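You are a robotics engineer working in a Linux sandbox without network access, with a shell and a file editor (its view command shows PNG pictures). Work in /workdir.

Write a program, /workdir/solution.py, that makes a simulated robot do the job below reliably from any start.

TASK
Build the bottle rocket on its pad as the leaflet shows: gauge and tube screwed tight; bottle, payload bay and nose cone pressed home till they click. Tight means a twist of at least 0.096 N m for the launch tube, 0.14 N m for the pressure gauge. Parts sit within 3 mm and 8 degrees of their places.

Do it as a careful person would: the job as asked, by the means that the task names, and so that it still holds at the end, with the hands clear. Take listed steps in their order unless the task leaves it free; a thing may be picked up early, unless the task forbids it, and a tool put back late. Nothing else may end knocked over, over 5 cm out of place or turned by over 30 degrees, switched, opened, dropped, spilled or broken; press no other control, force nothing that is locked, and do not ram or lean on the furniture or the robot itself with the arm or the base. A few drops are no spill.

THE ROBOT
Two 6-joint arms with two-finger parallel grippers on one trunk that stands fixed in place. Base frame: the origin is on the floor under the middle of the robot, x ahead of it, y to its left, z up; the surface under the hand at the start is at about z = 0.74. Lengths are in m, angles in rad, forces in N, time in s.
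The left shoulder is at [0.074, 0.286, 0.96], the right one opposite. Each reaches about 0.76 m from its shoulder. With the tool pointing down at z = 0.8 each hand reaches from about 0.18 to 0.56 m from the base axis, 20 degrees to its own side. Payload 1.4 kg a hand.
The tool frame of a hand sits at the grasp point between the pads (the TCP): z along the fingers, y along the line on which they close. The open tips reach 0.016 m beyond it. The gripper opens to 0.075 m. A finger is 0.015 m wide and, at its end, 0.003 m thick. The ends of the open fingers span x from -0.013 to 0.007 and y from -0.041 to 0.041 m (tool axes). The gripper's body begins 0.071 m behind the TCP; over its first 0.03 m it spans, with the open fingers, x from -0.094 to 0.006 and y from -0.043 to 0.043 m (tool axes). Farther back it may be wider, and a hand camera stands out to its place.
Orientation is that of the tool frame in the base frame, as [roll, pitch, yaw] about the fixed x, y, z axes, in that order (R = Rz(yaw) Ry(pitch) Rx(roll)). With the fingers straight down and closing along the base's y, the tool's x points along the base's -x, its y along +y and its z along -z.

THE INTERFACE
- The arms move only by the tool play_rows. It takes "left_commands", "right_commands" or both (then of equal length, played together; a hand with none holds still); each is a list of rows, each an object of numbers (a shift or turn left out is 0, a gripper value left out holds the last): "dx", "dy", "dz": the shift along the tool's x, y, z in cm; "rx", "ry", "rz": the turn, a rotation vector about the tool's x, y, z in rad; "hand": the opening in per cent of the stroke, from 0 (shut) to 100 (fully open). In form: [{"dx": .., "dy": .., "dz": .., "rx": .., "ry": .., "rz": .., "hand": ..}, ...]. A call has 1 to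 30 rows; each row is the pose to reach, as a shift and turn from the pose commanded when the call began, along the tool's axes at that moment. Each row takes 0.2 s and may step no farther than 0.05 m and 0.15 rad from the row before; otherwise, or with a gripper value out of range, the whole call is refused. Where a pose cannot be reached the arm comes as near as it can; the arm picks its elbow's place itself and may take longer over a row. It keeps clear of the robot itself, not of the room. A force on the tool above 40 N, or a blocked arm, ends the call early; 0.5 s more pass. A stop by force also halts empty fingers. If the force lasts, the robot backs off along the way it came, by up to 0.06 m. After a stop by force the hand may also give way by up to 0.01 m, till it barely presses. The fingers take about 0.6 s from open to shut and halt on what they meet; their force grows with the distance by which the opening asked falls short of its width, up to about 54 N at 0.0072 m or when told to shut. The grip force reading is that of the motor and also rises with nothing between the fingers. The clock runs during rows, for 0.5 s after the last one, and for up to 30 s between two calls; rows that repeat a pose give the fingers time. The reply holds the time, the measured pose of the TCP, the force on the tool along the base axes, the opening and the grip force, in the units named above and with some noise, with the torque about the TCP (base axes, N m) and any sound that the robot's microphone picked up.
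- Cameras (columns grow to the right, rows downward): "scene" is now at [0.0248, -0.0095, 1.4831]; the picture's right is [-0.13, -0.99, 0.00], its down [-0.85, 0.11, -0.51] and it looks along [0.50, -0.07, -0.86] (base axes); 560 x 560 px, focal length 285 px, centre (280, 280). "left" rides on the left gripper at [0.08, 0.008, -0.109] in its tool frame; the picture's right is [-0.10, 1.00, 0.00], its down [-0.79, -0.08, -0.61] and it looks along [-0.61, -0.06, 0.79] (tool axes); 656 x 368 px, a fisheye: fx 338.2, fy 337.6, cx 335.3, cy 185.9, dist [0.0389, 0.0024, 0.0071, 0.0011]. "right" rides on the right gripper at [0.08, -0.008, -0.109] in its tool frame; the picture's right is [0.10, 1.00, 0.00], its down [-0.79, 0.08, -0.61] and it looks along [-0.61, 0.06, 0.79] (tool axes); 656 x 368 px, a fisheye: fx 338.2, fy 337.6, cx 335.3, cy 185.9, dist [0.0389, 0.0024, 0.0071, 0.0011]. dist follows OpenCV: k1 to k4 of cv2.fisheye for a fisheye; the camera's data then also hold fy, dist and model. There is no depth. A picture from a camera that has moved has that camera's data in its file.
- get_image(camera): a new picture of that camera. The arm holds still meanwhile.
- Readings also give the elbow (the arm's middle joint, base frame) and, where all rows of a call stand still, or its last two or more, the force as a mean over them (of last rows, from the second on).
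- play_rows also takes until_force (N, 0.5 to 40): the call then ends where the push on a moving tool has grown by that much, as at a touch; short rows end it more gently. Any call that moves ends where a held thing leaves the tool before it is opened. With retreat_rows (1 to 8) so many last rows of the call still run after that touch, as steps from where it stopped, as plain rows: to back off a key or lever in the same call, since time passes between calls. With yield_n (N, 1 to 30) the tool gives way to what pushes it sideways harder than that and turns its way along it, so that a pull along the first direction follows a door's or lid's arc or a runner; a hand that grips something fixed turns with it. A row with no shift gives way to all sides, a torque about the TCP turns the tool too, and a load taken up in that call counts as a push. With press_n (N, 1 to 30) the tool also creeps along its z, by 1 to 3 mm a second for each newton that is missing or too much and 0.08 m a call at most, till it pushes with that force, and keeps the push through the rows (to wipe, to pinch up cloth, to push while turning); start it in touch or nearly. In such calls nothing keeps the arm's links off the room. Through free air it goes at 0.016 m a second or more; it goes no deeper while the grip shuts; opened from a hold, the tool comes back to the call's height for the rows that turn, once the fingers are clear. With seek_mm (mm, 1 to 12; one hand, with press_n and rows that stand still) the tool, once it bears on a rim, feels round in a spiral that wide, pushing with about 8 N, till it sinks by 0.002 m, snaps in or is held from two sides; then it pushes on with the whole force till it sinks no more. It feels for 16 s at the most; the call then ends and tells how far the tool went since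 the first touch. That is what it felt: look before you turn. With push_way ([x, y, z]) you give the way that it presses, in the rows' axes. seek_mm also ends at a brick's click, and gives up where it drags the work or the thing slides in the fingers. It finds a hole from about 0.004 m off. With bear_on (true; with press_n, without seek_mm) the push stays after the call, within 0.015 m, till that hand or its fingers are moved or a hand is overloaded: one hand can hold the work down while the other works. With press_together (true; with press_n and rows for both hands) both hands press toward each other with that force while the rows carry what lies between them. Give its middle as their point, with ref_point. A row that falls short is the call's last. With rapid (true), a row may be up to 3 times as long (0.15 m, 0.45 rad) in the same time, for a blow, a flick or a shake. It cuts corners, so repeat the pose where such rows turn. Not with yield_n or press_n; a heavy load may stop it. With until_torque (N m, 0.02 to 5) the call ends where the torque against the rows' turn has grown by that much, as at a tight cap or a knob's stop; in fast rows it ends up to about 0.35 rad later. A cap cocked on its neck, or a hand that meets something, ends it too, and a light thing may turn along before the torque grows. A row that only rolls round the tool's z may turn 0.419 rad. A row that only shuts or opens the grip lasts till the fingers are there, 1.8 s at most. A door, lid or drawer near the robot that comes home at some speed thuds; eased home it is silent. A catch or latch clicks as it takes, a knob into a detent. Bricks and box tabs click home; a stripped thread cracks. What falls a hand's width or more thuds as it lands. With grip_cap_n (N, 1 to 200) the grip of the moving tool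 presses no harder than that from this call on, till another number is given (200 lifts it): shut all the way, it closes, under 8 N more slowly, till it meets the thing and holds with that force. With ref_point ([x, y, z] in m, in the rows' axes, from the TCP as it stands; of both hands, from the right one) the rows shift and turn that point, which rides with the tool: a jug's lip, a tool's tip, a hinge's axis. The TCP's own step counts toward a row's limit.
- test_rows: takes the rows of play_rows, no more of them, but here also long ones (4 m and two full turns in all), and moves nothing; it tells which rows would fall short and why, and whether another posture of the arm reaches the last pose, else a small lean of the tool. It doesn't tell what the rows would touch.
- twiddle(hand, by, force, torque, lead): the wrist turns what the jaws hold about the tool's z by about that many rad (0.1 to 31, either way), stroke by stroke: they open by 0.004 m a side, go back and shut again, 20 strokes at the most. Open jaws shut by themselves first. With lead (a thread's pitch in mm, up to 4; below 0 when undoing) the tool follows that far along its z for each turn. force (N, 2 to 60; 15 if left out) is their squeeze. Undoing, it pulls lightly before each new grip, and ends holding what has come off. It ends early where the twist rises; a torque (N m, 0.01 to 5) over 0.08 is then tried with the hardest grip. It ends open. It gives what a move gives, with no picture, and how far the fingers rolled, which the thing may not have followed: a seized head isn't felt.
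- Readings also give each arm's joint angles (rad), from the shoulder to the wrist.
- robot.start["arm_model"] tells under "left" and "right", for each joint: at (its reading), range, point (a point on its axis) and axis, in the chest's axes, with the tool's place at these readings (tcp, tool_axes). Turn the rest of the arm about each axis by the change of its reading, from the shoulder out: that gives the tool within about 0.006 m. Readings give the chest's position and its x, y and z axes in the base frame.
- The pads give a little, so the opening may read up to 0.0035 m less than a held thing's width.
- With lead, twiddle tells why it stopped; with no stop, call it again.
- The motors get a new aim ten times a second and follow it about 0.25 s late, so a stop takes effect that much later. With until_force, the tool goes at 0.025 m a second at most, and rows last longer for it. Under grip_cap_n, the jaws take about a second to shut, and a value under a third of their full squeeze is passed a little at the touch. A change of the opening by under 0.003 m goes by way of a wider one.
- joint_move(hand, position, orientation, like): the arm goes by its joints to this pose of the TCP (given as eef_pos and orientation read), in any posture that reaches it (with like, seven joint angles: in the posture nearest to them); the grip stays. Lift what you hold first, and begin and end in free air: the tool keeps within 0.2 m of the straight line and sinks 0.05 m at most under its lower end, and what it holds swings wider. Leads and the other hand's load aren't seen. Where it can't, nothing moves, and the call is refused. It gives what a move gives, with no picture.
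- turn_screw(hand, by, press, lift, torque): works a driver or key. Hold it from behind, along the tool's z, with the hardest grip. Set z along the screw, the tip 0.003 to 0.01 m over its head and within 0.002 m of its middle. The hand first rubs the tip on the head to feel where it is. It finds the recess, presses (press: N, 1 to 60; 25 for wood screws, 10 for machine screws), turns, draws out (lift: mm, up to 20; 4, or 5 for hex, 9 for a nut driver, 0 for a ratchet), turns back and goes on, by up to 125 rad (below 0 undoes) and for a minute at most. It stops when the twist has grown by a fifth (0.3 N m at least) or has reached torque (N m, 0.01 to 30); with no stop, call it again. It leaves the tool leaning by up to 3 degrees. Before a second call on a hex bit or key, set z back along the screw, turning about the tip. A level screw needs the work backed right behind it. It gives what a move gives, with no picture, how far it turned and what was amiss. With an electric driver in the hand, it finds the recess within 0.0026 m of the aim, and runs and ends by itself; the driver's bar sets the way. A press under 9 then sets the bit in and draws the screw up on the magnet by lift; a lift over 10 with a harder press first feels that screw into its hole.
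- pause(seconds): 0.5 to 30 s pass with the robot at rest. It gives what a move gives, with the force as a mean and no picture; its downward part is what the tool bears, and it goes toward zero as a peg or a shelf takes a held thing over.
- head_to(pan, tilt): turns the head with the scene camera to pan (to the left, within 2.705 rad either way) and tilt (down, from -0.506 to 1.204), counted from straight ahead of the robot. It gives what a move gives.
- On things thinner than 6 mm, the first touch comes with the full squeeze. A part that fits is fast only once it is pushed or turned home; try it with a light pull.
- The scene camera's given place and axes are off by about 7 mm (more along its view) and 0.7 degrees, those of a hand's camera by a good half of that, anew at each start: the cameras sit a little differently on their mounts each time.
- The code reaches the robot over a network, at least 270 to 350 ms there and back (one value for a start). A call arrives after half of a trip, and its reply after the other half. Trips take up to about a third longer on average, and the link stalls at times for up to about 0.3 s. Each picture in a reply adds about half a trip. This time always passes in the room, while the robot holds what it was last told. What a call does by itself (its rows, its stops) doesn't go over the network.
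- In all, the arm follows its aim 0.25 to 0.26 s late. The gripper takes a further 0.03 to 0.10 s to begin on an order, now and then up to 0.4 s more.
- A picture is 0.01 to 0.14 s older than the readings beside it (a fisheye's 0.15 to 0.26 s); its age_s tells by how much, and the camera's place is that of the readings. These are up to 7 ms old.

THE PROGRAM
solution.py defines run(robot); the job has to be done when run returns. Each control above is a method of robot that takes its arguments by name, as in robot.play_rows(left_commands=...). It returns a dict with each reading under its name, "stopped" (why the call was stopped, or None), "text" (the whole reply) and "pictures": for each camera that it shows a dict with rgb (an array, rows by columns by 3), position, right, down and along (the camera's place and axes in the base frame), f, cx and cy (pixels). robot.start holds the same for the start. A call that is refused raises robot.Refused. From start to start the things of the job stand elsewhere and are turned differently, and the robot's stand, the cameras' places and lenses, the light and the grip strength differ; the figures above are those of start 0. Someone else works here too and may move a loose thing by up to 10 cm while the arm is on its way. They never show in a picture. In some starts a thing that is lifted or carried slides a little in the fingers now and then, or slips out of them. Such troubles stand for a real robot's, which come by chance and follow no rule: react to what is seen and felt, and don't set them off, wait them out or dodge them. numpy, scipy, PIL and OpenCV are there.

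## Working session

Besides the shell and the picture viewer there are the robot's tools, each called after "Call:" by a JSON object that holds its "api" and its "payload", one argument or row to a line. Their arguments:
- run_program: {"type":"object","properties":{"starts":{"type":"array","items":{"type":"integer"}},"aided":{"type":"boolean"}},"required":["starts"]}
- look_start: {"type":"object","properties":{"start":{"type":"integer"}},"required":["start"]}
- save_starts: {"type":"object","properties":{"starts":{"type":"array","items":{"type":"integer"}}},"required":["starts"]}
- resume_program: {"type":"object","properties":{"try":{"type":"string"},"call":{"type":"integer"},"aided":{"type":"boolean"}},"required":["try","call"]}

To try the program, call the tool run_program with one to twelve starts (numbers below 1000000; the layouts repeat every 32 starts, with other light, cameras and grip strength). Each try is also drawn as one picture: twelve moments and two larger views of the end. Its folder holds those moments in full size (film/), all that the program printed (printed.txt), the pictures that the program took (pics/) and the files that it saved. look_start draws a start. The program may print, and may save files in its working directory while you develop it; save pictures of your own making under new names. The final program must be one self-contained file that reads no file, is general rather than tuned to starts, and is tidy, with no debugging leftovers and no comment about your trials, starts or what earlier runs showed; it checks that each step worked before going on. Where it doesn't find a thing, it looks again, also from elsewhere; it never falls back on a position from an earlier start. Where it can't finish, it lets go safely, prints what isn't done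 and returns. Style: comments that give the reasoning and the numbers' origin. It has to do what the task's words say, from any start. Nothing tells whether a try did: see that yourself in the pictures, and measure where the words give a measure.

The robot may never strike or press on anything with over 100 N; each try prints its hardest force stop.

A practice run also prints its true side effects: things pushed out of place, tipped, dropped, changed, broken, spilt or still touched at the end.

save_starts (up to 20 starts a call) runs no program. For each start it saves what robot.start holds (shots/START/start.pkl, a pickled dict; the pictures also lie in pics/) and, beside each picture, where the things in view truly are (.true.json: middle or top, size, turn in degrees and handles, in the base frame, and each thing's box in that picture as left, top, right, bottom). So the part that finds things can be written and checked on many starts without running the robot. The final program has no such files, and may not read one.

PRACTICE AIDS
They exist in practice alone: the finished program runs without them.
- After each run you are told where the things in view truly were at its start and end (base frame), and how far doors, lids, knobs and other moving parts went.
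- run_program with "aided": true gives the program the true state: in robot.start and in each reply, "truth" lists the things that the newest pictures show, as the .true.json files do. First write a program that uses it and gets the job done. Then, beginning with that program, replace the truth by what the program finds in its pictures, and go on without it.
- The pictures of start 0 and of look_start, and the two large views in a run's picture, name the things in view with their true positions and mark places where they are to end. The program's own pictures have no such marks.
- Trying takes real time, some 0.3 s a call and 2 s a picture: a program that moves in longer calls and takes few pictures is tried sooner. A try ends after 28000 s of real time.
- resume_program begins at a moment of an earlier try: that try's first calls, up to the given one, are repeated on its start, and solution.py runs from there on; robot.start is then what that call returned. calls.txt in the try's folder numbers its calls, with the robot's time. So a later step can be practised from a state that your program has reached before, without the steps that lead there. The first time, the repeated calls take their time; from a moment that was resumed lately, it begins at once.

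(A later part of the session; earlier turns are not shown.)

```bash
cd /workdir && cat src/e_world.py src/g_sight.py
```

```text
# ---------------------------------------------------------------------------
# What is where: one Kalman filter over the arms' errors, the cameras and the things
# ---------------------------------------------------------------------------

class Filter:
    def __init__(self):
        self.members = []
        self.P = np.zeros((0, 0))

    def enrol(self, member, sigma):
        """Give a member its share of the state, and return where that lies."""
        start = len(self.P)
        self.P = np.pad(self.P, (0, len(sigma)))
        self.P[start:, start:] = np.diag(np.square(sigma))
        self.members.append(member)
        return slice(start, len(self.P))

    def correct(self, step):
        for member in self.members:
            if step[member.at].any():
                member.correct(step[member.at])


class Node:
    """A frame that rides on a parent (None: the room). Its place there is being estimated."""

    def __init__(self, state, parent=None, local=np.eye(4), sigma=np.zeros(6)):
        self.state, self.parent, self.local = state, parent, local
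        self.at = state.enrol(self, sigma)

    def pose(self):
        return self.parent.pose() @ self.local if self.parent else self.local

    def place(self):
        return self.pose()[:3, 3]

    def jacobian(self):
        """The twist of this frame in the room for each unit of the state."""
        if self.parent:
            J, axes = self.parent.jacobian(), self.parent.pose()[:3, :3]
        else:
            J, axes = np.zeros((6, len(self.state.P))), np.eye(3)
        J[:, self.at] += pose_twists(self.place(), axes)
        return J

    def correct(self, step):
        self.local = nudged(self.local, step)

    def blur(self, sigma, pivot=None, axes=np.eye(3)):
        """Allow that it has shifted, and turned about a pivot; all is given in its parent's frame."""
        M = pose_twists(np.zeros(3) if pivot is None else pivot - self.local[:3, 3], axes)
        self.state.P[self.at, self.at] += M * np.square(sigma) @ M.T

    def put(self, parent, local, sigma, pivot=None):
        """Forget where it was."""
        self.parent, self.local = parent, local
        self.state.P[self.at] = self.state.P[:, self.at] = 0
        self.blur(sigma, pivot)


class Thing(Node):
    def __init__(self, state, kind, *where):
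        super().__init__(state, *where)
        self.kind, self.shape = kind, SHAPES[kind]
        self.found = self.parent is not None
        self.built = False      # it has been fitted to the rocket
        self.last_place = None

    def known(self):
        return self.found and (not isinstance(self.parent, Thing) or self.parent.known())

    def rides_on(self, other):
        return other in (self, self.parent) or isinstance(self.parent, Thing) and self.parent.rides_on(other)

    def middle(self):
        return carry(self.pose(), self.shape.centre)


class Finger(Node):
    """Seeing the fingers tells how the camera sits on the hand."""

    def __init__(self, arm, side):
        self.state, self.parent, self.side = arm.state, arm, side
        self.kind, self.shape = 'finger', FINGERS[side]

    @property
    def local(self):
        return frame([0, self.side * self.parent.gap / 2, 0])

    def jacobian(self):
        return self.parent.jacobian()


class ArmModel:
    """Where an arm truly is, given its readings.

    The readings are off by an offset in each joint, by the joints' give under the arm's weight,
    by a shift and tilt of the mount, and by a small rest that changes from posture to posture."""

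    TYPICAL = np.r_[np.zeros(6), 0, 0, 0.01, 0.008, np.zeros(4), -0.018, np.zeros(6)]
    DRIFT = six(0.7, 0.7, 0.7, 0.08, 0.08, 0.08)
    SPREAD = np.r_[0.015, 0.015, 0.02, 0.04, 0.04, 0.025, 0.001, 0.0015, 0.006, 0.008,
                   0.004, 0.004, 0.005, 0.004, 0.007, DRIFT]

    def __init__(self, state, name, start):
        self.state, self.name, self.side = state, name, 1 if name == 'left' else -1
        self.errors = self.TYPICAL.copy()
        self.at = state.enrol(self, self.SPREAD)
        self.q = None
        self.read(start)
        self.fingers = [Finger(self, side) for side in (-1, 1)]
        self.camera = Node(state, self, inv(self.reading) @ camera_pose(start['pictures'][name]),
                           six(3, 2.5, 4, 0.3, 0.3, 0.3))

    def read(self, reply):
        position, angles, self.gap, self.force, self.moment = (
            np.array(reply[f'{self.name}_{key}'])
            for key in ('eef_pos', 'orientation', 'finger_gap', 'wrist_force', 'moment'))
        self.reading = frame(position, Rotation.from_euler('xyz', angles).as_matrix())
        q = inverse(self.side, self.reading)
        if self.q is not None:
            rest = slice(self.at.stop - 6, self.at.stop)
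            keep = math.exp(-norm(q - self.q) / 0.4)
            self.errors[-6:] *= keep
            self.state.P[rest] *= keep
            self.state.P[:, rest] *= keep
            self.state.P[rest, rest] += np.diag(self.DRIFT ** 2 * (1 - keep ** 2))
        self.q = q
        self.correct(0)

    def correct(self, step):
        self.errors += step
        R = rot([*self.errors[13:15], 0])
        self.mount = frame(shoulder(self.side) - R @ shoulder(self.side) + self.errors[10:13], R)
        self.points, self.axes, self.tool = self.chain(self.q)

    def bend(self, q):
        bend = np.zeros_like(q) + self.errors[:6]
        bend[..., 1:5] += self.errors[6:10] * weight_torques(q)
        return bend

    def chain(self, q):
        """As forward(), but what is true when the joints read q."""
        points, axes, tool = forward(self.side, q + self.bend(q))
        return (carry(self.mount, points), axes @ self.mount[:3, :3].T,
                nudged(self.mount @ tool, self.errors[-6:]))

    def solve(self, T):
        """What the joints have to read for the tool to be truly at T."""
        q = inverse(self.side, inv(self.mount) @ nudged(T, -self.errors[-6:]))
        return q - self.bend(q - self.bend(q))

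    def pose(self):
        return self.tool

    def jacobian(self):
        J = np.zeros((6, len(self.state.P)))
        joints = twists(self.axes, self.points)
        J[:, self.at] = np.hstack([joints, joints[:, 1:5] * weight_torques(self.q),
                                   pose_twists(self.points[0])[:, :5],
                                   pose_twists(self.tool[:3, 3])])
        return J

    def bodies(self, camera):
        """What of this arm may hide things from a camera."""
        links = [(LINK, frame(a, onto(UP, b - a))) for a, b in zip(self.points[1:3], self.points[2:4])]
        case = [] if camera is self.camera else [(CAMERA_CASE, self.tool)]
        return ([(shape, T, None) for shape, T in links + case + [(PALM, self.tool)]]
                + [(finger.shape, finger.pose(), finger) for finger in self.fingers])


def camera_pose(picture):
    return frame(picture['position'], Rotation.from_matrix(
        np.array([picture[axis] for axis in ('right', 'down', 'along')]).T).as_matrix())


# ---------------------------------------------------------------------------
# Finding things and keeping track of them
# ---------------------------------------------------------------------------

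# The colours by which each kind is sought, and the height and half width of that patch in mm.
# The large and striking come first, so that they are not taken for something smaller.
TELLTALES = dict(
    pad=(['green'], 22, 70), leaflet=(['green'], 41, 32), rack=(['wood', 'red'], 20, 55),
    stand=(['wood'], 20, 35), can=(['blue'], 35, 32), collar=(['yellow'], 28, 26),
    nose=(['red'], 45, 32), bay=(['white'], 22, 30), gauge=(['white', 'black'], 25, 20),
    chute=(['orange'], 22, 15), seal=(['black'], 5, 16), ballast=(['lead'], 12, 21),
    bottle=(['red'], 91, 22), tube=(['white'], 20, 14), fin=(['red'], 10, 22))
LEAFLET_PATCH = (0.143, 0.022, 0.041)       # its dark green picture of the rocket from above
FURNITURE = ('pad', 'leaflet', 'rack', 'stand')
# Scores of View.match(): enough from one picture, enough from several, and proof of absence.
SURE, SEEN, UNSEEN = 0.5, 0.33, -0.15
AREA = (0.505, 0), (0.335, 0.7)       # the middle and the half sizes of where things are sought
first = operator.itemgetter(0)


def resting_poses(kind, fallen):
    """The ways in which a thing may stand or lie on a flat surface, its middle over the origin."""
    yaws = dict(can=np.arange(0, 90, 15), leaflet=np.arange(-115, -64, 5)).get(
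        kind, np.arange(0, 360, 15) if kind in FURNITURE + ('fin',) else [0])
    turns = [rot_z(yaw * DEG) for yaw in yaws]
    if fallen and kind not in FURNITURE:
        if kind in ('gauge', 'collar', 'can', 'bottle', 'bay', 'ballast'):
            turns += [R @ rot_x(TURN / 2) for R in turns]
        rolls = dict(can=[45], fin=[0, 180], seal=[]).get(kind, [0])
        leans = dict(gauge=[58, 90], collar=[97]).get(kind, [90])
        turns += [rot_z(yaw * DEG) @ rot_x(tilt * DEG) @ rot_z(roll * DEG)
                  for yaw in range(0, 360, 20) for tilt in leans for roll in rolls]
    shape = SHAPES[kind]
    return [frame([*-(R @ shape.centre)[:2], -(shape.corners @ R[2]).min()], R) for R in turns]


class World:
    def __init__(self, start, make_arm):
        self.state = state = Filter()
        self.arms = [make_arm(state, name, start) for name in ('left', 'right')]
        self.head = Node(state, None, camera_pose(start['pictures']['scene']))
        self.head_camera = Node(state, self.head, np.eye(4), six(5, 5, 8, 0.5, 0.5, 0.5))
        self.table_colours = {}
        self.parts = parts = {kind: Thing(state, kind) for kind in TELLTALES
                              if kind not in ('tube', 'fin')}
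        parts['socket'] = Thing(state, 'socket', parts['pad'], frame(SOCKET_PLACE),
                                six(1, 1, 0.3, 0, 0, 0))
        parts['stud'] = Thing(state, 'stud', parts['pad'], frame(STUD_PLACE), six(2, 2, 0.5, 0, 0, 0))
        parts['tube'] = Thing(state, 'tube', parts['stand'], STAND_HOLE, six(2, 2, 0.5, 1, 1, 0))
        self.fins = [Thing(state, 'fin', parts['rack'], slot, six(2, 1, 0.3, 1, 0.3, 1))
                     for slot in RACK_SLOTS]
        parts['rocket'] = Thing(state, 'rocket', parts['socket'])     # the room that it will take up
        parts['rocket'].found = False
        self.things = [*parts.values(), *self.fins]
        self.scores = {}
        self.setbacks = 0       # how often the present step has gone wrong
        self.footprint = []     # places where things have stood, which therefore are table

    def bodies(self, camera, without=()):
        return ([body for arm in self.arms for body in arm.bodies(camera) if body[2] not in without]
                + [(thing.shape, thing.pose(), thing) for thing in self.things
                   if thing.known() and thing not in without] + [(TRUNK, np.eye(4), None)])

    def group(self, node):
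        """A node with all that rides on it."""
        return [node] + [t for t in self.things if t is not node and t.found and t.rides_on(node)]

    def ground(self, p):
        """The height of what a loose thing would lie on at p."""
        pad = self.parts['pad']
        on_pad = pad.found and (abs(carry(inv(pad.local), p)[:2]) < pad.shape.high[:2]).all()
        return TABLE + PAD_TOP * on_pad

    def posture(self):
        return [(arm.q, arm.gap) for arm in self.arms], self.head.local

    def revisit(self, views):
        """Each of some views in turn, with the robot as it stood for that picture."""
        now = self.posture()
        for view in [*views, None]:
            joints, self.head.local = view.posture if view else now
            for arm, (arm.q, arm.gap) in zip(self.arms, joints):
                arm.correct(0)
            if view:
                yield view

    def study(self, picture, camera, focus=(), widely=False):
        """Learn from a picture. The things in focus are checked more closely than the rest,
        and sought anew if they are not where they were."""
        view = View(picture, camera, self.posture())
        self.table_colours[camera] = view.read_colours(self.bodies(camera),
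                                                       self.table_colours.get(camera))
        self.scores, hints, nodes = {}, {}, []
        fingers = camera.parent.fingers if widely and camera is not self.head_camera else []
        for node in fingers + self.things:
            if node in fingers or node.known() and self.worth_fitting(view, node, focus):
                if self.track(view, node, node in focus, hints):
                    nodes.append(node)
        self.fit(view, [n for n in nodes if n in fingers or n.known()], hints)
        for thing in focus:
            if thing.parent is None and not (thing.found and self.scores.get(thing, 1) > SEEN):
                self.find(thing, [view], SURE)
        return view

    @staticmethod
    def worth_fitting(view, thing, focus):
        middle = thing.middle()
        pixels = thing.shape.radius * view.scale(middle)
        near = any(t.rides_on(thing) for t in focus) or view.scale(middle) > 600 or not focus
        return thing.kind != 'leaflet' and near and pixels > 4 and view.shows(view.project(middle), -0.7 * pixels)

    def pixel_spread(self, view, node, X, own=False):
        """The covariance of where X shows in the picture; with own, from the node's place alone."""
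        J = view.slopes(np.array([X, X]), np.eye(2)) @ (node.jacobian() - view.camera.jacobian())
        at = node.at if own else slice(None)
        return J[:, at] @ self.state.P[at, at] @ J[:, at].T

    def track(self, view, node, closely, hints):
        """Check by its colours where a node shows. Returns whether its edges should be fitted."""
        X = carry(node.pose(), node.shape.centre)
        loose = isinstance(node, Thing) and not isinstance(node.parent, Thing)
        if isinstance(node, Thing) and not (loose or closely):
            if np.trace(self.pixel_spread(view, node, X, own=True)) < 3 ** 2:
                return True
        spread = self.pixel_spread(view, node, X)
        reach = 3 * math.sqrt(np.linalg.eigvalsh(spread)[1]) + 3 + loose * 0.012 * view.scale(X)
        group = self.group(node)
        score, share, shift, noise = view.match([(n.shape, n.pose(), n) for n in group],
                                                self.bodies(view.camera, group), min(reach, 70))
        if shift is None or share < 0.2:
            return False
        if share > 0.4:
            self.scores[node] = score
        if score < 0.15:
            if isinstance(node, Thing) and node.parent is None and score < UNSEEN and share > 0.7:
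                self.lose(node)
            return score > -0.1 and np.trace(spread) < 3 ** 2
        if loose and shift @ np.linalg.solve(spread + noise, shift) > 3.5 ** 2:
            if node.parent is None:
                node.blur(six(15, 15, 0, 0, 0, 5))
            elif node.parent is view.camera.parent:
                node.blur(six(8, 0.3, 8, 0.3, 8, 0.3))      # it has slid between the pads
            else:
                return True
        hints[node] = node.shape.centre, view.project(X) + shift, noise
        return True

    @staticmethod
    def lose(thing):
        thing.last_place = thing.place()
        thing.parent, thing.found, thing.built = None, False, False

    def trial(self, view, thing, T, reach, detail=26):
        """How well a thing shows within reach of the pose T: the score, its weight as evidence,
        the best pose, and a hint for fit()."""
        group, X = self.group(thing), carry(T, thing.shape.centre)
        pixels = view.scale(X) * thing.shape.radius
        if not view.shows(view.project(X), -0.5 * pixels):
            return 0, 0, T, None
        score, share, shift, noise = view.match(
            [(n.shape, T @ inv(thing.pose()) @ n.pose(), None) for n in group],
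            self.bodies(view.camera, group), reach * view.scale(X) + 2, detail)
        if shift is None or share < (0.3 if thing.kind in FURNITURE else 0.5):
            return 0, 0, T, None
        uv = view.project(X) + shift
        return (score, share * min(1, pixels / 16), shifted(T, view.on_plane(uv, X[2]) - X),
                (thing.shape.centre, uv, noise))

    def free(self, thing, T):
        """Whether a thing could be at T without reaching deep into another."""
        points = carry(T, np.vstack([thing.shape.skin, thing.shape.centre]))
        return all(t.shape.distance(carry(inv(t.pose()), points)).min() > -0.005
                   for t in self.things if t.known() and not t.rides_on(thing))

    def sightings(self, view, thing, fallen):
        """The poses, with their scores, in which a thing would best explain patches of its colour."""
        colours, height, half = TELLTALES[thing.kind]
        poses, reach = resting_poses(thing.kind, fallen), min(0.5 * thing.shape.radius + 0.01, 0.07)
        others = self.bodies(view.camera, self.group(thing))
        for uv in self.patches(view, others, colours, height * MM, half * MM):
            floor = TABLE if thing.kind in FURNITURE else self.ground(view.on_plane(uv, TABLE + 0.02))
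            tried = []
            for T in poses:
                patch = carry(T, LEAFLET_PATCH if thing.kind == 'leaflet' else thing.shape.centre)
                up = patch[2] if fallen else height * MM
                T = shifted(T, [*(view.on_plane(uv, floor + up) - patch)[:2], floor])
                tried.append(self.trial(view, thing, T, reach, 16))
            T = max(tried, key=first)[2]
            score, weight, T, _ = max(
                (self.trial(view, thing, swung(T, carry(T, thing.shape.centre), rot_z(yaw * DEG)),
                            0.3 * reach) for yaw in ((0, -5, 5) if len(poses) > 1 else (0,))), key=first)
            if score > 0.05 and (abs(T[:2, 3] - AREA[0]) < AREA[1]).all() and (
                    thing.kind in FURNITURE or self.free(thing, T)):
                yield score * weight ** 0.3, T

    def find(self, thing, views, needed=SEEN, fallen=True):
        """Put a thing where some views agree best that it is. Returns whether there is such a place."""

        def poll(T):
            votes = [self.trial(view, thing, T, 0.008) for view in self.revisit(views)]
            scores, weights = np.array([vote[:2] for vote in votes]).T
            return scores @ weights / (weights.sum() + 0.1), votes

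        poses = [thing.pose()] * thing.found
        polls = [poll(T) for T in poses]
        if not polls or polls[0][0] < SURE + 0.1:
            for _, T in sorted((sighting for view in self.revisit(views)
                                for sighting in self.sightings(view, thing, fallen)), key=first)[::-1]:
                apart = [norm(offset(T, P) / six(15, 15, 15, 30, 30, 30)) for P in poses]
                if len(poses) < 6 and min(apart, default=9) > 1:
                    poses.append(T)
                    polls.append(poll(T))
        score, votes = max(polls, key=first, default=(-1, None))
        self.polls = [(round(float(s), 2), T[:2, 3].round(2).tolist()) for (s, _), T in zip(polls, poses)] #DEV
        if thing.kind == 'leaflet':
            needed *= 0.5       # its print and the wall behind it cost it half of its score
        if thing.found and (score < needed or score < polls[0][0] + 0.1):
            if polls[0][0] < UNSEEN:
                self.lose(thing)
            return thing.found
        if score < needed:
            return False
        T = max(votes, key=lambda vote: vote[0] * vote[1])[2]
        if len(resting_poses(thing.kind, fallen)) > 1:
            turned = [swung(T, T[:3, 3], rot_z(yaw * DEG)) for yaw in (0, -3, 3, -7, 7)]
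            (score, votes), T = max(((poll(T), T) for T in turned), key=lambda p: p[0][0])
        thing.put(None, T, six(30, 30, 0.1, 0, 0, 8) if abs(T[2, 2]) > 0.99 else six(30, 30, 2, 6, 6, 12),
                  carry(T, thing.shape.centre))
        thing.found, self.scores[thing] = True, score
        for view, (fits, _, _, hint) in zip(self.revisit(views), votes):
            if fits > SEEN / 2:
                self.fit(view, self.group(thing), {thing: hint})
        self.footprint.append(thing.place()[:2])
        return True

    @staticmethod
    def patches(view, bodies, colours, height, half):
        """The pixels of up to three patches of these colours that no known body accounts for."""
        cell = max(0.004, half / 4)
        xy = grid(np.subtract(*AREA) - 0.03, (np.add(AREA[1], 0.03) * 2 / cell).astype(int), cell)
        uv = view.project(np.dstack([xy, np.full(xy.shape[:2], TABLE + height)]))
        like = np.max([view.like(COLOURS.index(c), uv) for c in colours], 0) * view.shows(uv)
        likely = like > 0.3
        like[likely] -= view.like(view.cast(bodies, uv[likely])[3], uv[likely])
        like = np.float32(np.maximum(like, 0) * likely)
        inner, outer = (cv2.GaussianBlur(like, (0, 0), k * half / cell) for k in (0.55, 1.5))
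        contrast = inner - outer
        peaks = (contrast >= cv2.dilate(contrast, np.ones((7, 7)))) & (contrast > 0.08)
        return uv[peaks][np.argsort(-contrast[peaks])[:3]]

    def fit(self, view, nodes, hints):
        """Update the filter with the nodes' edges, seeking them ever nearer to where they should be."""
        if not nodes:
            return
        state, total, samples = self.state, np.zeros(len(self.state.P)), {}
        for i, reach in enumerate((0, 8, 5, 3, 2, 2)):
            if i in (1, 3):
                samples = view.outlines(nodes, self.bodies(view.camera))
            H, b, camera = np.zeros_like(state.P), np.zeros_like(total), view.camera.jacobian()
            for node in nodes:
                A, g = self.evidence(view, node, samples.get(node), hints.get(node), reach)
                J = node.jacobian() - camera
                H += J.T @ A @ J
                b += J.T @ g
            P = np.linalg.solve(np.eye(len(H)) + state.P @ H, state.P)
            step = P @ (b + H @ total) - total
            state.correct(step)
            total += step
        state.P = (P + P.T) / 2

    @staticmethod
    def evidence(view, node, samples, hint, reach):
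        """What the picture says of a node's twist against the camera: information matrix and vector."""
        T = node.pose()
        A, g = np.zeros((6, 6)), np.zeros(6)
        if samples and len(samples[0]) > 5:
            edges, colours, side = samples
            X, uv, normal, _ = view.edge_places(T, edges)
            miss, quality = view.find_edges(uv, normal, colours, reach)
            noise = 0.3 * reach
            weight = quality / (1 + (miss / noise) ** 2) ** 1.5 / noise ** 2
            # Blur makes an outline seem up to 0.4 pixels too wide or narrow all round.
            rows = np.c_[view.slopes(X, normal), side]
            A, g = rows.T * weight @ rows, rows.T @ (weight * miss)
            share = A[:6, 6] / (A[6, 6] + 0.4 ** -2)
            A, g = A[:6, :6] - np.outer(share, A[6, :6]), g[:6] - share * g[6]
        if hint:
            X = carry(T, hint[0])
            rows = view.slopes(np.array([X, X]), np.eye(2))
            miss = hint[1] - view.project(X)
            doubt = 1 + (reach > 0) * miss @ np.linalg.solve(hint[2], miss) / 2
            weighted = np.linalg.solve(hint[2] * doubt, rows)
            A, g = A + rows.T @ weighted, g + weighted.T @ miss
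        # However many edges agree, the model's own errors set a floor to what they can tell.
        X = carry(T, node.shape.centre)
        ray = X - view.camera.place()
        across, turn = 0.15 * MM + 0.3 / view.scale(X), 0.1 * DEG + 0.2 * MM / node.shape.radius
        along = across + norm(ray) * (0.002 + 0.25 * MM / node.shape.radius)
        floor = pose_twists(X, onto(UP, ray)) * [across, across, along, *[turn] * 3]
        damp = np.linalg.inv(np.eye(6) + A @ floor @ floor.T)
        return damp @ A, damp @ g
```

```bash
cd /workdir && cat src/i_arm.py src/k_scout.py dev.py
```

```text
# ---------------------------------------------------------------------------
# Moving an arm
# ---------------------------------------------------------------------------

class Arm(ArmModel):
    """The poses given to these methods are where the tool is to be in truth."""

    def __init__(self, robot, state, name, start):
        super().__init__(state, name, start)
        self.robot = robot
        self.command = self.reading
        self.lead = np.zeros(6)     # what is added to a command, against sag and friction
        self.opening = STROKE
        self.parked = False
        self.stopped, self.heard = None, ''

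    def play(self, commands, **options):
        """Play poses as the motors count them. Returns False if that was stopped on the way."""
        self.parked = False
        for first in range(0, len(commands), 30):
            batch = commands[first:first + 30]
            steps = inv(self.command) @ np.array(batch)
            rows = [dict(zip(('dx', 'dy', 'dz', 'rx', 'ry', 'rz', 'hand'),
                             map(float, (*100 * D[:3, 3], *rotvec(D), 100 * self.opening / STROKE))))
                    for D in steps]
            reply = self.robot.play_rows(**{f'{self.name}_commands': rows}, **options)
            self.read(reply)
            self.command = batch[-1]
            self.heard += str(reply.get('heard') or '')
            self.stopped = reply['stopped'] or ('out of reach' in reply['text'] and 'out of reach')
            if self.stopped:
                self.command = self.reading
                return False
        return True

    def follow(self, q, pace=0.045, hold=0, **options):
        """Go along joint readings, at most pace (one figure, or one for each) in a row's time."""
        poses = np.concatenate([[self.command], nudged(forward(self.side, q)[2], self.lead)])
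        steps = inv(poses[:-1]) @ poses[1:]
        pace = np.broadcast_to(pace, len(q))
        # A row may step 0.05 m and 0.15 rad; slow rows turn more slowly too.
        time = np.r_[0, np.cumsum(np.maximum(
            norm(steps[:, :3, 3]) / pace, norm(rotvec(steps)) / np.minimum(0.13, 8 * pace)) + 1e-9)]
        commands = []
        for t in np.linspace(0, time[-1], math.ceil(time[-1]) + 1)[1:]:
            i = min(np.searchsorted(time, t), len(q)) - 1
            share = (t - time[i]) / (time[i + 1] - time[i])
            commands.append(nudged(poses[i], share * offset(poses[i], poses[i + 1])))
        return self.play(commands + commands[-1:] * hold, **options)

    def reach(self, poses):
        q = self.solve(np.array(poses))
        if slack(q).min() < 0:
            raise Trouble(f'out of the {self.name} arm\'s reach')
        return q

    def line(self, T, pace=0.015):
        """Go straight to T."""
        if not self.follow(self.reach([T]), pace):
            raise Trouble(f'the {self.name} arm was stopped: {self.stopped}')

    def settle(self, T, across=0.001, along=0.002, tries=4, pace=0.015):
        """Go straight to T, and correct until the readings agree: across and along the upright.
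        The height is corrected only once, as the fingers may be standing on something."""
        self.line(T, pace)
        for again in range(tries):
            miss = offset(self.tool, T)
            if norm(miss[:2]) < across and (abs(miss[2]) < along or again) and norm(miss[3:]) < 0.012:
                return
            self.trim(T, [0.9, 0.9, 0 if again else 0.9, 0.7, 0.7, 0.7])
            self.line(T, pace)

    def trim(self, T, share=0.9, point=None):
        """From now on, make up for a share of the tool's miss of T, as it shows at some point."""
        miss = offset(self.tool, T)
        lever = np.zeros(3) if point is None else point - self.tool[:3, 3]
        miss[:3] += np.cross(miss[3:], lever)
        miss *= share
        miss[:3] -= np.cross(miss[3:], lever)
        self.lead = np.clip(self.lead + miss, -LEAD_LIMIT, LEAD_LIMIT)

    def press(self, T, point, force):
        """With the tool at T, bear down on a point with so many N.

        Each joint is sent as far beyond as its share of the load calls for. A command that merely
        lay lower would also push outward, and cock the part."""
        torques = np.cross(self.axes, point - self.points) @ (-force * UP)
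        if not self.follow(self.reach([T]) + torques / STIFFNESS, 0.008, hold=1):
            raise Trouble(f'the {self.name} arm was stopped: {self.stopped}')

    def grip(self, opening, squeeze=None):
        """Bring the fingers to an opening, pressing with no more than a squeeze in N on the way."""
        self.opening = min(opening, STROKE)
        self.play([self.command] * (6 if squeeze else 2), **({'grip_cap_n': squeeze} if squeeze else {}))

    def roll_lag(self):
        """By how much the last joint trails its command, clockwise."""
        return (inverse(self.side, self.command) - self.q)[5]

    def ease(self):
        """Stop pushing against whatever the hand has met."""
        self.line(self.tool)


LEAD_LIMIT = six(10, 10, 14, 2, 2, 2)       # more than sag and friction call for
STIFFNESS = np.array([120, 120, 120, 45, 11, 11])   # of the joints, in N m for each rad of lag


# ---------------------------------------------------------------------------
# Looking and moving about
# ---------------------------------------------------------------------------

class Scout:
    def __init__(self, robot):
        self.robot = robot
        self.world = World(robot.start, functools.partial(Arm, robot))
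        self.arms, self.parts = self.world.arms, self.world.parts

    def look(self, arm, *focus, widely=False):
        picture = self.robot.get_image(camera=arm.name)['pictures'][arm.name]
        return self.world.study(picture, arm.camera, focus, widely)

    def look_closely(self, *focus):
        """Look with each hand that is out over the table."""
        scores = {}
        for arm in self.arms:
            if not arm.parked:
                self.look(arm, *focus)
                scores.update({t: max(s, scores.get(t, -1)) for t, s in self.world.scores.items()})
        self.world.scores = scores

    def other(self, arm):
        return self.arms[self.arms[0] is arm]

    def look_from_above(self):
        for arm in self.arms:
            self.park(arm)
        picture = self.robot.get_image(camera='scene')['pictures']['scene']
        self.world.head.local = camera_pose(picture)
        return self.world.study(picture, self.world.head_camera)

    def travel(self, arm, T):
        """Go to T by a clear way, the other arm having made room."""
        self.park(self.other(arm))
        self.move(arm, T)

    def move(self, arm, T):
        space = Space(self.world, arm, loaded=True)
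        gap = max(arm.gap, arm.opening)
        q = space.path(arm.reach([T])[0], gap)
        arm.lead = np.array([0, 0, SAG, 0, 0, 0])
        if not arm.follow(q, np.clip(0.005 + 1.2 * space.clearance(q, gap), 0.008, 0.045)):
            raise Trouble(f'the {arm.name} arm was stopped: {arm.stopped}')

    def park(self, arm):
        if not arm.parked and not any(thing.parent is arm for thing in self.world.things):
            self.move(arm, self.post(arm, 65, 0.27, 1.0, 10, 65))
            arm.parked = True

    @staticmethod
    def post(arm, bearing, out, z, tilt, facing):
        """A pose by bearing and distance from the shoulder; degrees count to the arm's own side."""
        place = shoulder(arm.side) + out * level(arm.side * bearing * DEG)
        return frame([*place[:2], z], pointing(arm.side * facing * DEG, tilt * DEG))

    def lend_an_eye(self, arm, thing, moves):
        """Bring the other hand's camera to where it sees a held thing's foot across the view of
        the holding hand, which tells depth poorly. It leaves room for some moves of that hand."""
        helper, foot = self.other(arm), thing.place()
        way, far, dip, aside, tilt = np.array(list(itertools.product(
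            np.arange(0, 360, 15) * DEG, (0.2, 0.25, 0.3, 0.36), np.array([15, 25, 35, 45]) * DEG,
            np.array([-35, 0, 35]) * DEG, np.array([10, 22, 34, 46]) * DEG))).T
        rays = np.cos(dip)[:, None] * level(way) - np.sin(dip)[:, None] * UP
        tools = frame(foot - far[:, None] * rays, pointing(way + aside, tilt)) @ frame(-helper.camera.local[:3, 3])
        x, y, z = np.einsum('nij,ni->jn', (tools @ helper.camera.local)[:, :3, :3], rays)
        across, down = abs(np.arctan2(x, z)) / DEG, np.arctan2(y, z) / DEG
        # The fingers fill the middle of the picture's lower half.
        shown = (across < 38) & (down > -20) & (down < np.where(across > 26, 8, -9))
        q = helper.solve(tools)
        able = shown & (slack(q) > 0.15)
        rays, far, tools, q = rays[able], far[able], tools[able], q[able]
        if not len(q):
            return
        space = Space(self.world, helper)
        space.other = np.vstack([space.other + [*move, 0] for move in (np.zeros(3), *moves)])
        worth = norm(np.cross(rays, unit(foot - arm.camera.place()))) / (far + 0.1)
        bodies = arm.bodies(helper.camera) + [(t.shape, t.pose(), t) for t in self.world.things
                                              if t.known() and t is not thing]
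        points, best = carry(thing.pose(), thing.shape.skin), []
        for i in np.argsort(-worth):
            if len(best) < 25 and space.clearance(q[i:i + 1], helper.gap)[0] > 0.025:
                eye = (tools[i] @ helper.camera.local)[:3, 3]
                hidden = cast(bodies, eye, unit(points - eye))[0] < norm(points - eye) - 0.003
                best.append((worth[i] * (1 - hidden.mean()), i))
        for worth, i in sorted(best)[:-4:-1]:
            with contextlib.suppress(Trouble):
                note(f'helper worth {worth:.1f} far {far[i]}') #DEV
                return self.move(helper, tools[i])

    def survey(self):
        """Find everything. Seeing the same things from many postures also tells the arms' errors."""
        world = self.world
        self.polls = {} #DEV
        self.robot.head_to(pan=0, tilt=0.95)
        views = [self.look_from_above()]
        for arm, post in itertools.product(self.arms, SURVEY):
            for kind in LANDMARKS:
                if not self.parts[kind].found:
                    world.find(self.parts[kind], views[-1:], SURE, fallen=False)
            self.travel(arm, self.post(arm, *post))
            views.append(self.look(arm, widely=True))
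        for kind in TELLTALES:
            if kind in self.parts and self.parts[kind].parent is None:
                world.find(self.parts[kind], views, SEEN / 2, fallen=False)
                self.polls[kind] = world.polls #DEV

    def seek(self, thing):
        """Find a thing that is not where it was: from above, then from ever more sides."""
        views = [self.look_from_above()]
        last = thing.last_place if thing.last_place is not None else self.parts['pad'].place()
        posts = sorted(((arm, self.post(arm, *post)) for arm in self.arms for post in SURVEY),
                       key=lambda p: norm(carry(p[1], [-0.08, 0, 0.2]) - last))
        for arm, T in posts:
            try:
                self.travel(arm, shifted(T, 0.02 * UP))
            except Trouble:
                continue
            views.append(self.look(arm))
            if len(views) % 2 and self.world.find(thing, views, SEEN if len(views) < 12 else SEEN / 2):
                return
        raise Trouble(f'the {thing.kind} is not to be seen')


SAG = 0.003
LANDMARKS = ('pad', 'rack', 'stand', 'can', 'collar', 'nose')
SURVEY = [(45, 0.2, 0.97, 0, 20), (15, 0.38, 0.97, 4, -60), (-30, 0.43, 0.97, 12, -55),
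          (0, 0.36, 1.0, 28, -5), (-15, 0.32, 0.97, 0, 10), (-45, 0.2, 0.97, 0, 5)]


# ------------------------------- development only -------------------------------
import pickle, time, os, sys, traceback
np.set_printoptions(precision=1, suppress=True, linewidth=220)
NAMES={'launch pad':'pad','neck seal':'seal','release collar':'collar','fin can':'can','rocket fin':'fin','ballast weight':'ballast','rolled parachute':'chute','launch tube':'tube','rocket bottle':'bottle','payload bay':'bay','nose cone':'nose','pressure gauge':'gauge','fin holder':'rack','bottle holder':'stand'}
def snapshot(w):
    M=w.state.members; d=[]
    for m in M:
        e={k:v for k,v in m.__dict__.items() if k not in('state','parent','shape','robot','fingers','camera','at')}
        if hasattr(m,'parent'): e['parent']=M.index(m.parent) if m.parent else None
        d.append(e)
    return dict(members=d,P=np.float32(w.state.P),colours={M.index(k):v for k,v in w.table_colours.items()},footprint=w.footprint)
def restore(w,s):
    M=w.state.members; w.state.P=np.float64(s['P']); w.table_colours={M[k]:v for k,v in s['colours'].items()}; w.footprint=s['footprint']
    if len(s['members'])<len(M): w.state.P=np.pad(w.state.P,(0,6))
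    for m,e in zip(M,s['members']):
        m.__dict__.update(e)
        if 'parent' in e: m.parent=None if e['parent'] is None else M[e['parent']]
class Tap:
    def __init__(s,robot,n=0): s.robot=robot; s.start=robot.start; s.Refused=robot.Refused; s.n=n; s.truth=None; s.moves=open('moves.pkl','wb'); s.clock=0
    def __getattr__(s,k):
        def call(**kw):
            if s.n>LIMIT or time.time()-T0>60*MINUTES: raise Enough
            r=getattr(s.robot,k)(**kw); s.n+=1; s.clock=r.get('clock',s.clock)
            if k=='get_image': s.truth=r.get('truth')
            if r.get('stopped') or r.get('heard') or 'out of reach' in r['text']:
                extra=[l for l in r['text'].split('\n') if not l.startswith(('clock','left_','right_','chest','head','truth','left joints','right joints','stops so far'))]
                note('  >>',' '.join(extra)[:230])
            return r
        return call
TAP=None; RESUME=None; STOP=None
BRIEF=[]; LOG=None; LIMIT=1300; T0=time.time(); MINUTES=45
class Enough(BaseException): pass
def note(*a):
    if LOG is None: return
    s=' '.join(map(str,a)); print(f'[{TAP.n}]',s,file=LOG,flush=True)
    if s.startswith('aligned') and BRIEF: BRIEF[-1]+='+'
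    if s.startswith(('===','turn can','askew')): BRIEF.append(f"{TAP.n} {s.replace('=== ','')}")
    if s.startswith('TROUBLE'): BRIEF.append(f'{TAP.n} !{s[8:75]}')
_study=World.study
def study(w,picture,camera,focus=(),widely=False):
    if TAP is None: return _study(w,picture,camera,focus,widely)
    pickle.dump(dict(n=TAP.n,world=snapshot(w),pic={k:v for k,v in picture.items() if k!='rgb'},camera=w.state.members.index(camera),focus=[w.state.members.index(t) for t in focus],search=widely,truth=TAP.truth,grip=JOB.grip and JOB.grip.__dict__),LOOKS); LOOKS.flush()
    t=time.process_time(); had=[x for x in w.things if x.found]; v=_study(w,picture,camera,focus,widely); CPU[0]+=time.process_time()-t
    s=f"look {'scene' if camera is w.head_camera else camera.parent.name[0]}"
    for x in w.things:
        if x in focus or x.found!=(x in had):
            s+=f" | {x.kind}{'' if x.found else ' LOST'} {w.scores.get(x,np.nan):.2f}"
            c=[t for t in TAP.truth or [] if NAMES.get(t['name'])==x.kind]
            if c and x.known():
                p=x.middle()+(x.pose()[:3,0]*.01 if x.kind=='pad' else 0); t=min(c,key=lambda t:norm(p-t['centre'])); e=(p-t['centre'])*1e3
                if x.kind in('pad','rack','stand'): e[2]=0
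                s+=f" e{e} t{lean(x.pose())/DEG:.0f}/{t['tilt']}"
    if '|' in s: note(s)
    return v
World.study=study
_play=Arm.play
def play(a,commands,**o):
    r=_play(a,commands,**o)
    if TAP: pickle.dump(dict(n=TAP.n,arm=a.name,rows=len(commands),cmd=commands[-1],read=a.reading,tool=a.tool,q=a.q,lead=a.lead,force=a.force,moment=a.moment,gap=a.gap,opt=o,stopped=a.stopped),TAP.moves); TAP.moves.flush()
    return r
Arm.play=play
def mark(job):
    if TAP: pickle.dump(dict(n=TAP.n,world=snapshot(job.world),grip=job.grip and job.grip.__dict__),MARKS); MARKS.flush(); note('mark')
def done(job,number,kind): return number-5<4-len(job.free_rails()) if kind=='fin' else job.parts[kind].built
def loadall(fn):
    f=open(fn,'rb'); out=[]
    while True:
        try: out.append(pickle.load(f))
        except EOFError: return out
CPU=[0]
def run(robot):
    global TAP,LOOKS,MARKS,JOB,LOG
    LOG=open('log.txt','w')
    LOOKS=open('looks.pkl','wb'); MARKS=open('marks.pkl','wb'); TAP=Tap(robot,RESUME[1] if RESUME else 0); start=robot.start
    if RESUME:
        import glob
        TAP.start=dict(start,pictures=pickle.load(open('/workdir/shots/0/start.pkl','rb'))['pictures'])
    JOB=job=Job(TAP)
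    if RESUME:
        m=[m for m in loadall(f'/workdir/runs/{RESUME[0]}/marks.pkl') if m['n']==RESUME[1]][-1]; restore(job.world,m['world']); job.survey=lambda:None; job.grip=m['grip'] and Grip(**m['grip'])
    try: (STOP or Job.work)(job)
    except (Trouble,Enough) as e: BRIEF.append('END '+repr(e)); traceback.print_exc(file=LOG)
    except Exception: BRIEF.append(traceback.format_exc()[-500:])
    B=[b for i,b in enumerate(BRIEF) if b.split(' ',1)[-1] not in [x.split(' ',1)[-1] for x in BRIEF[max(0,i-2):i]] or 'fin' in b]
    LOG.flush(); print('; '.join(B)[-1300:],f'| cpu {time.process_time():.0f} real {(time.time()-T0)/60:.0f} min')
```

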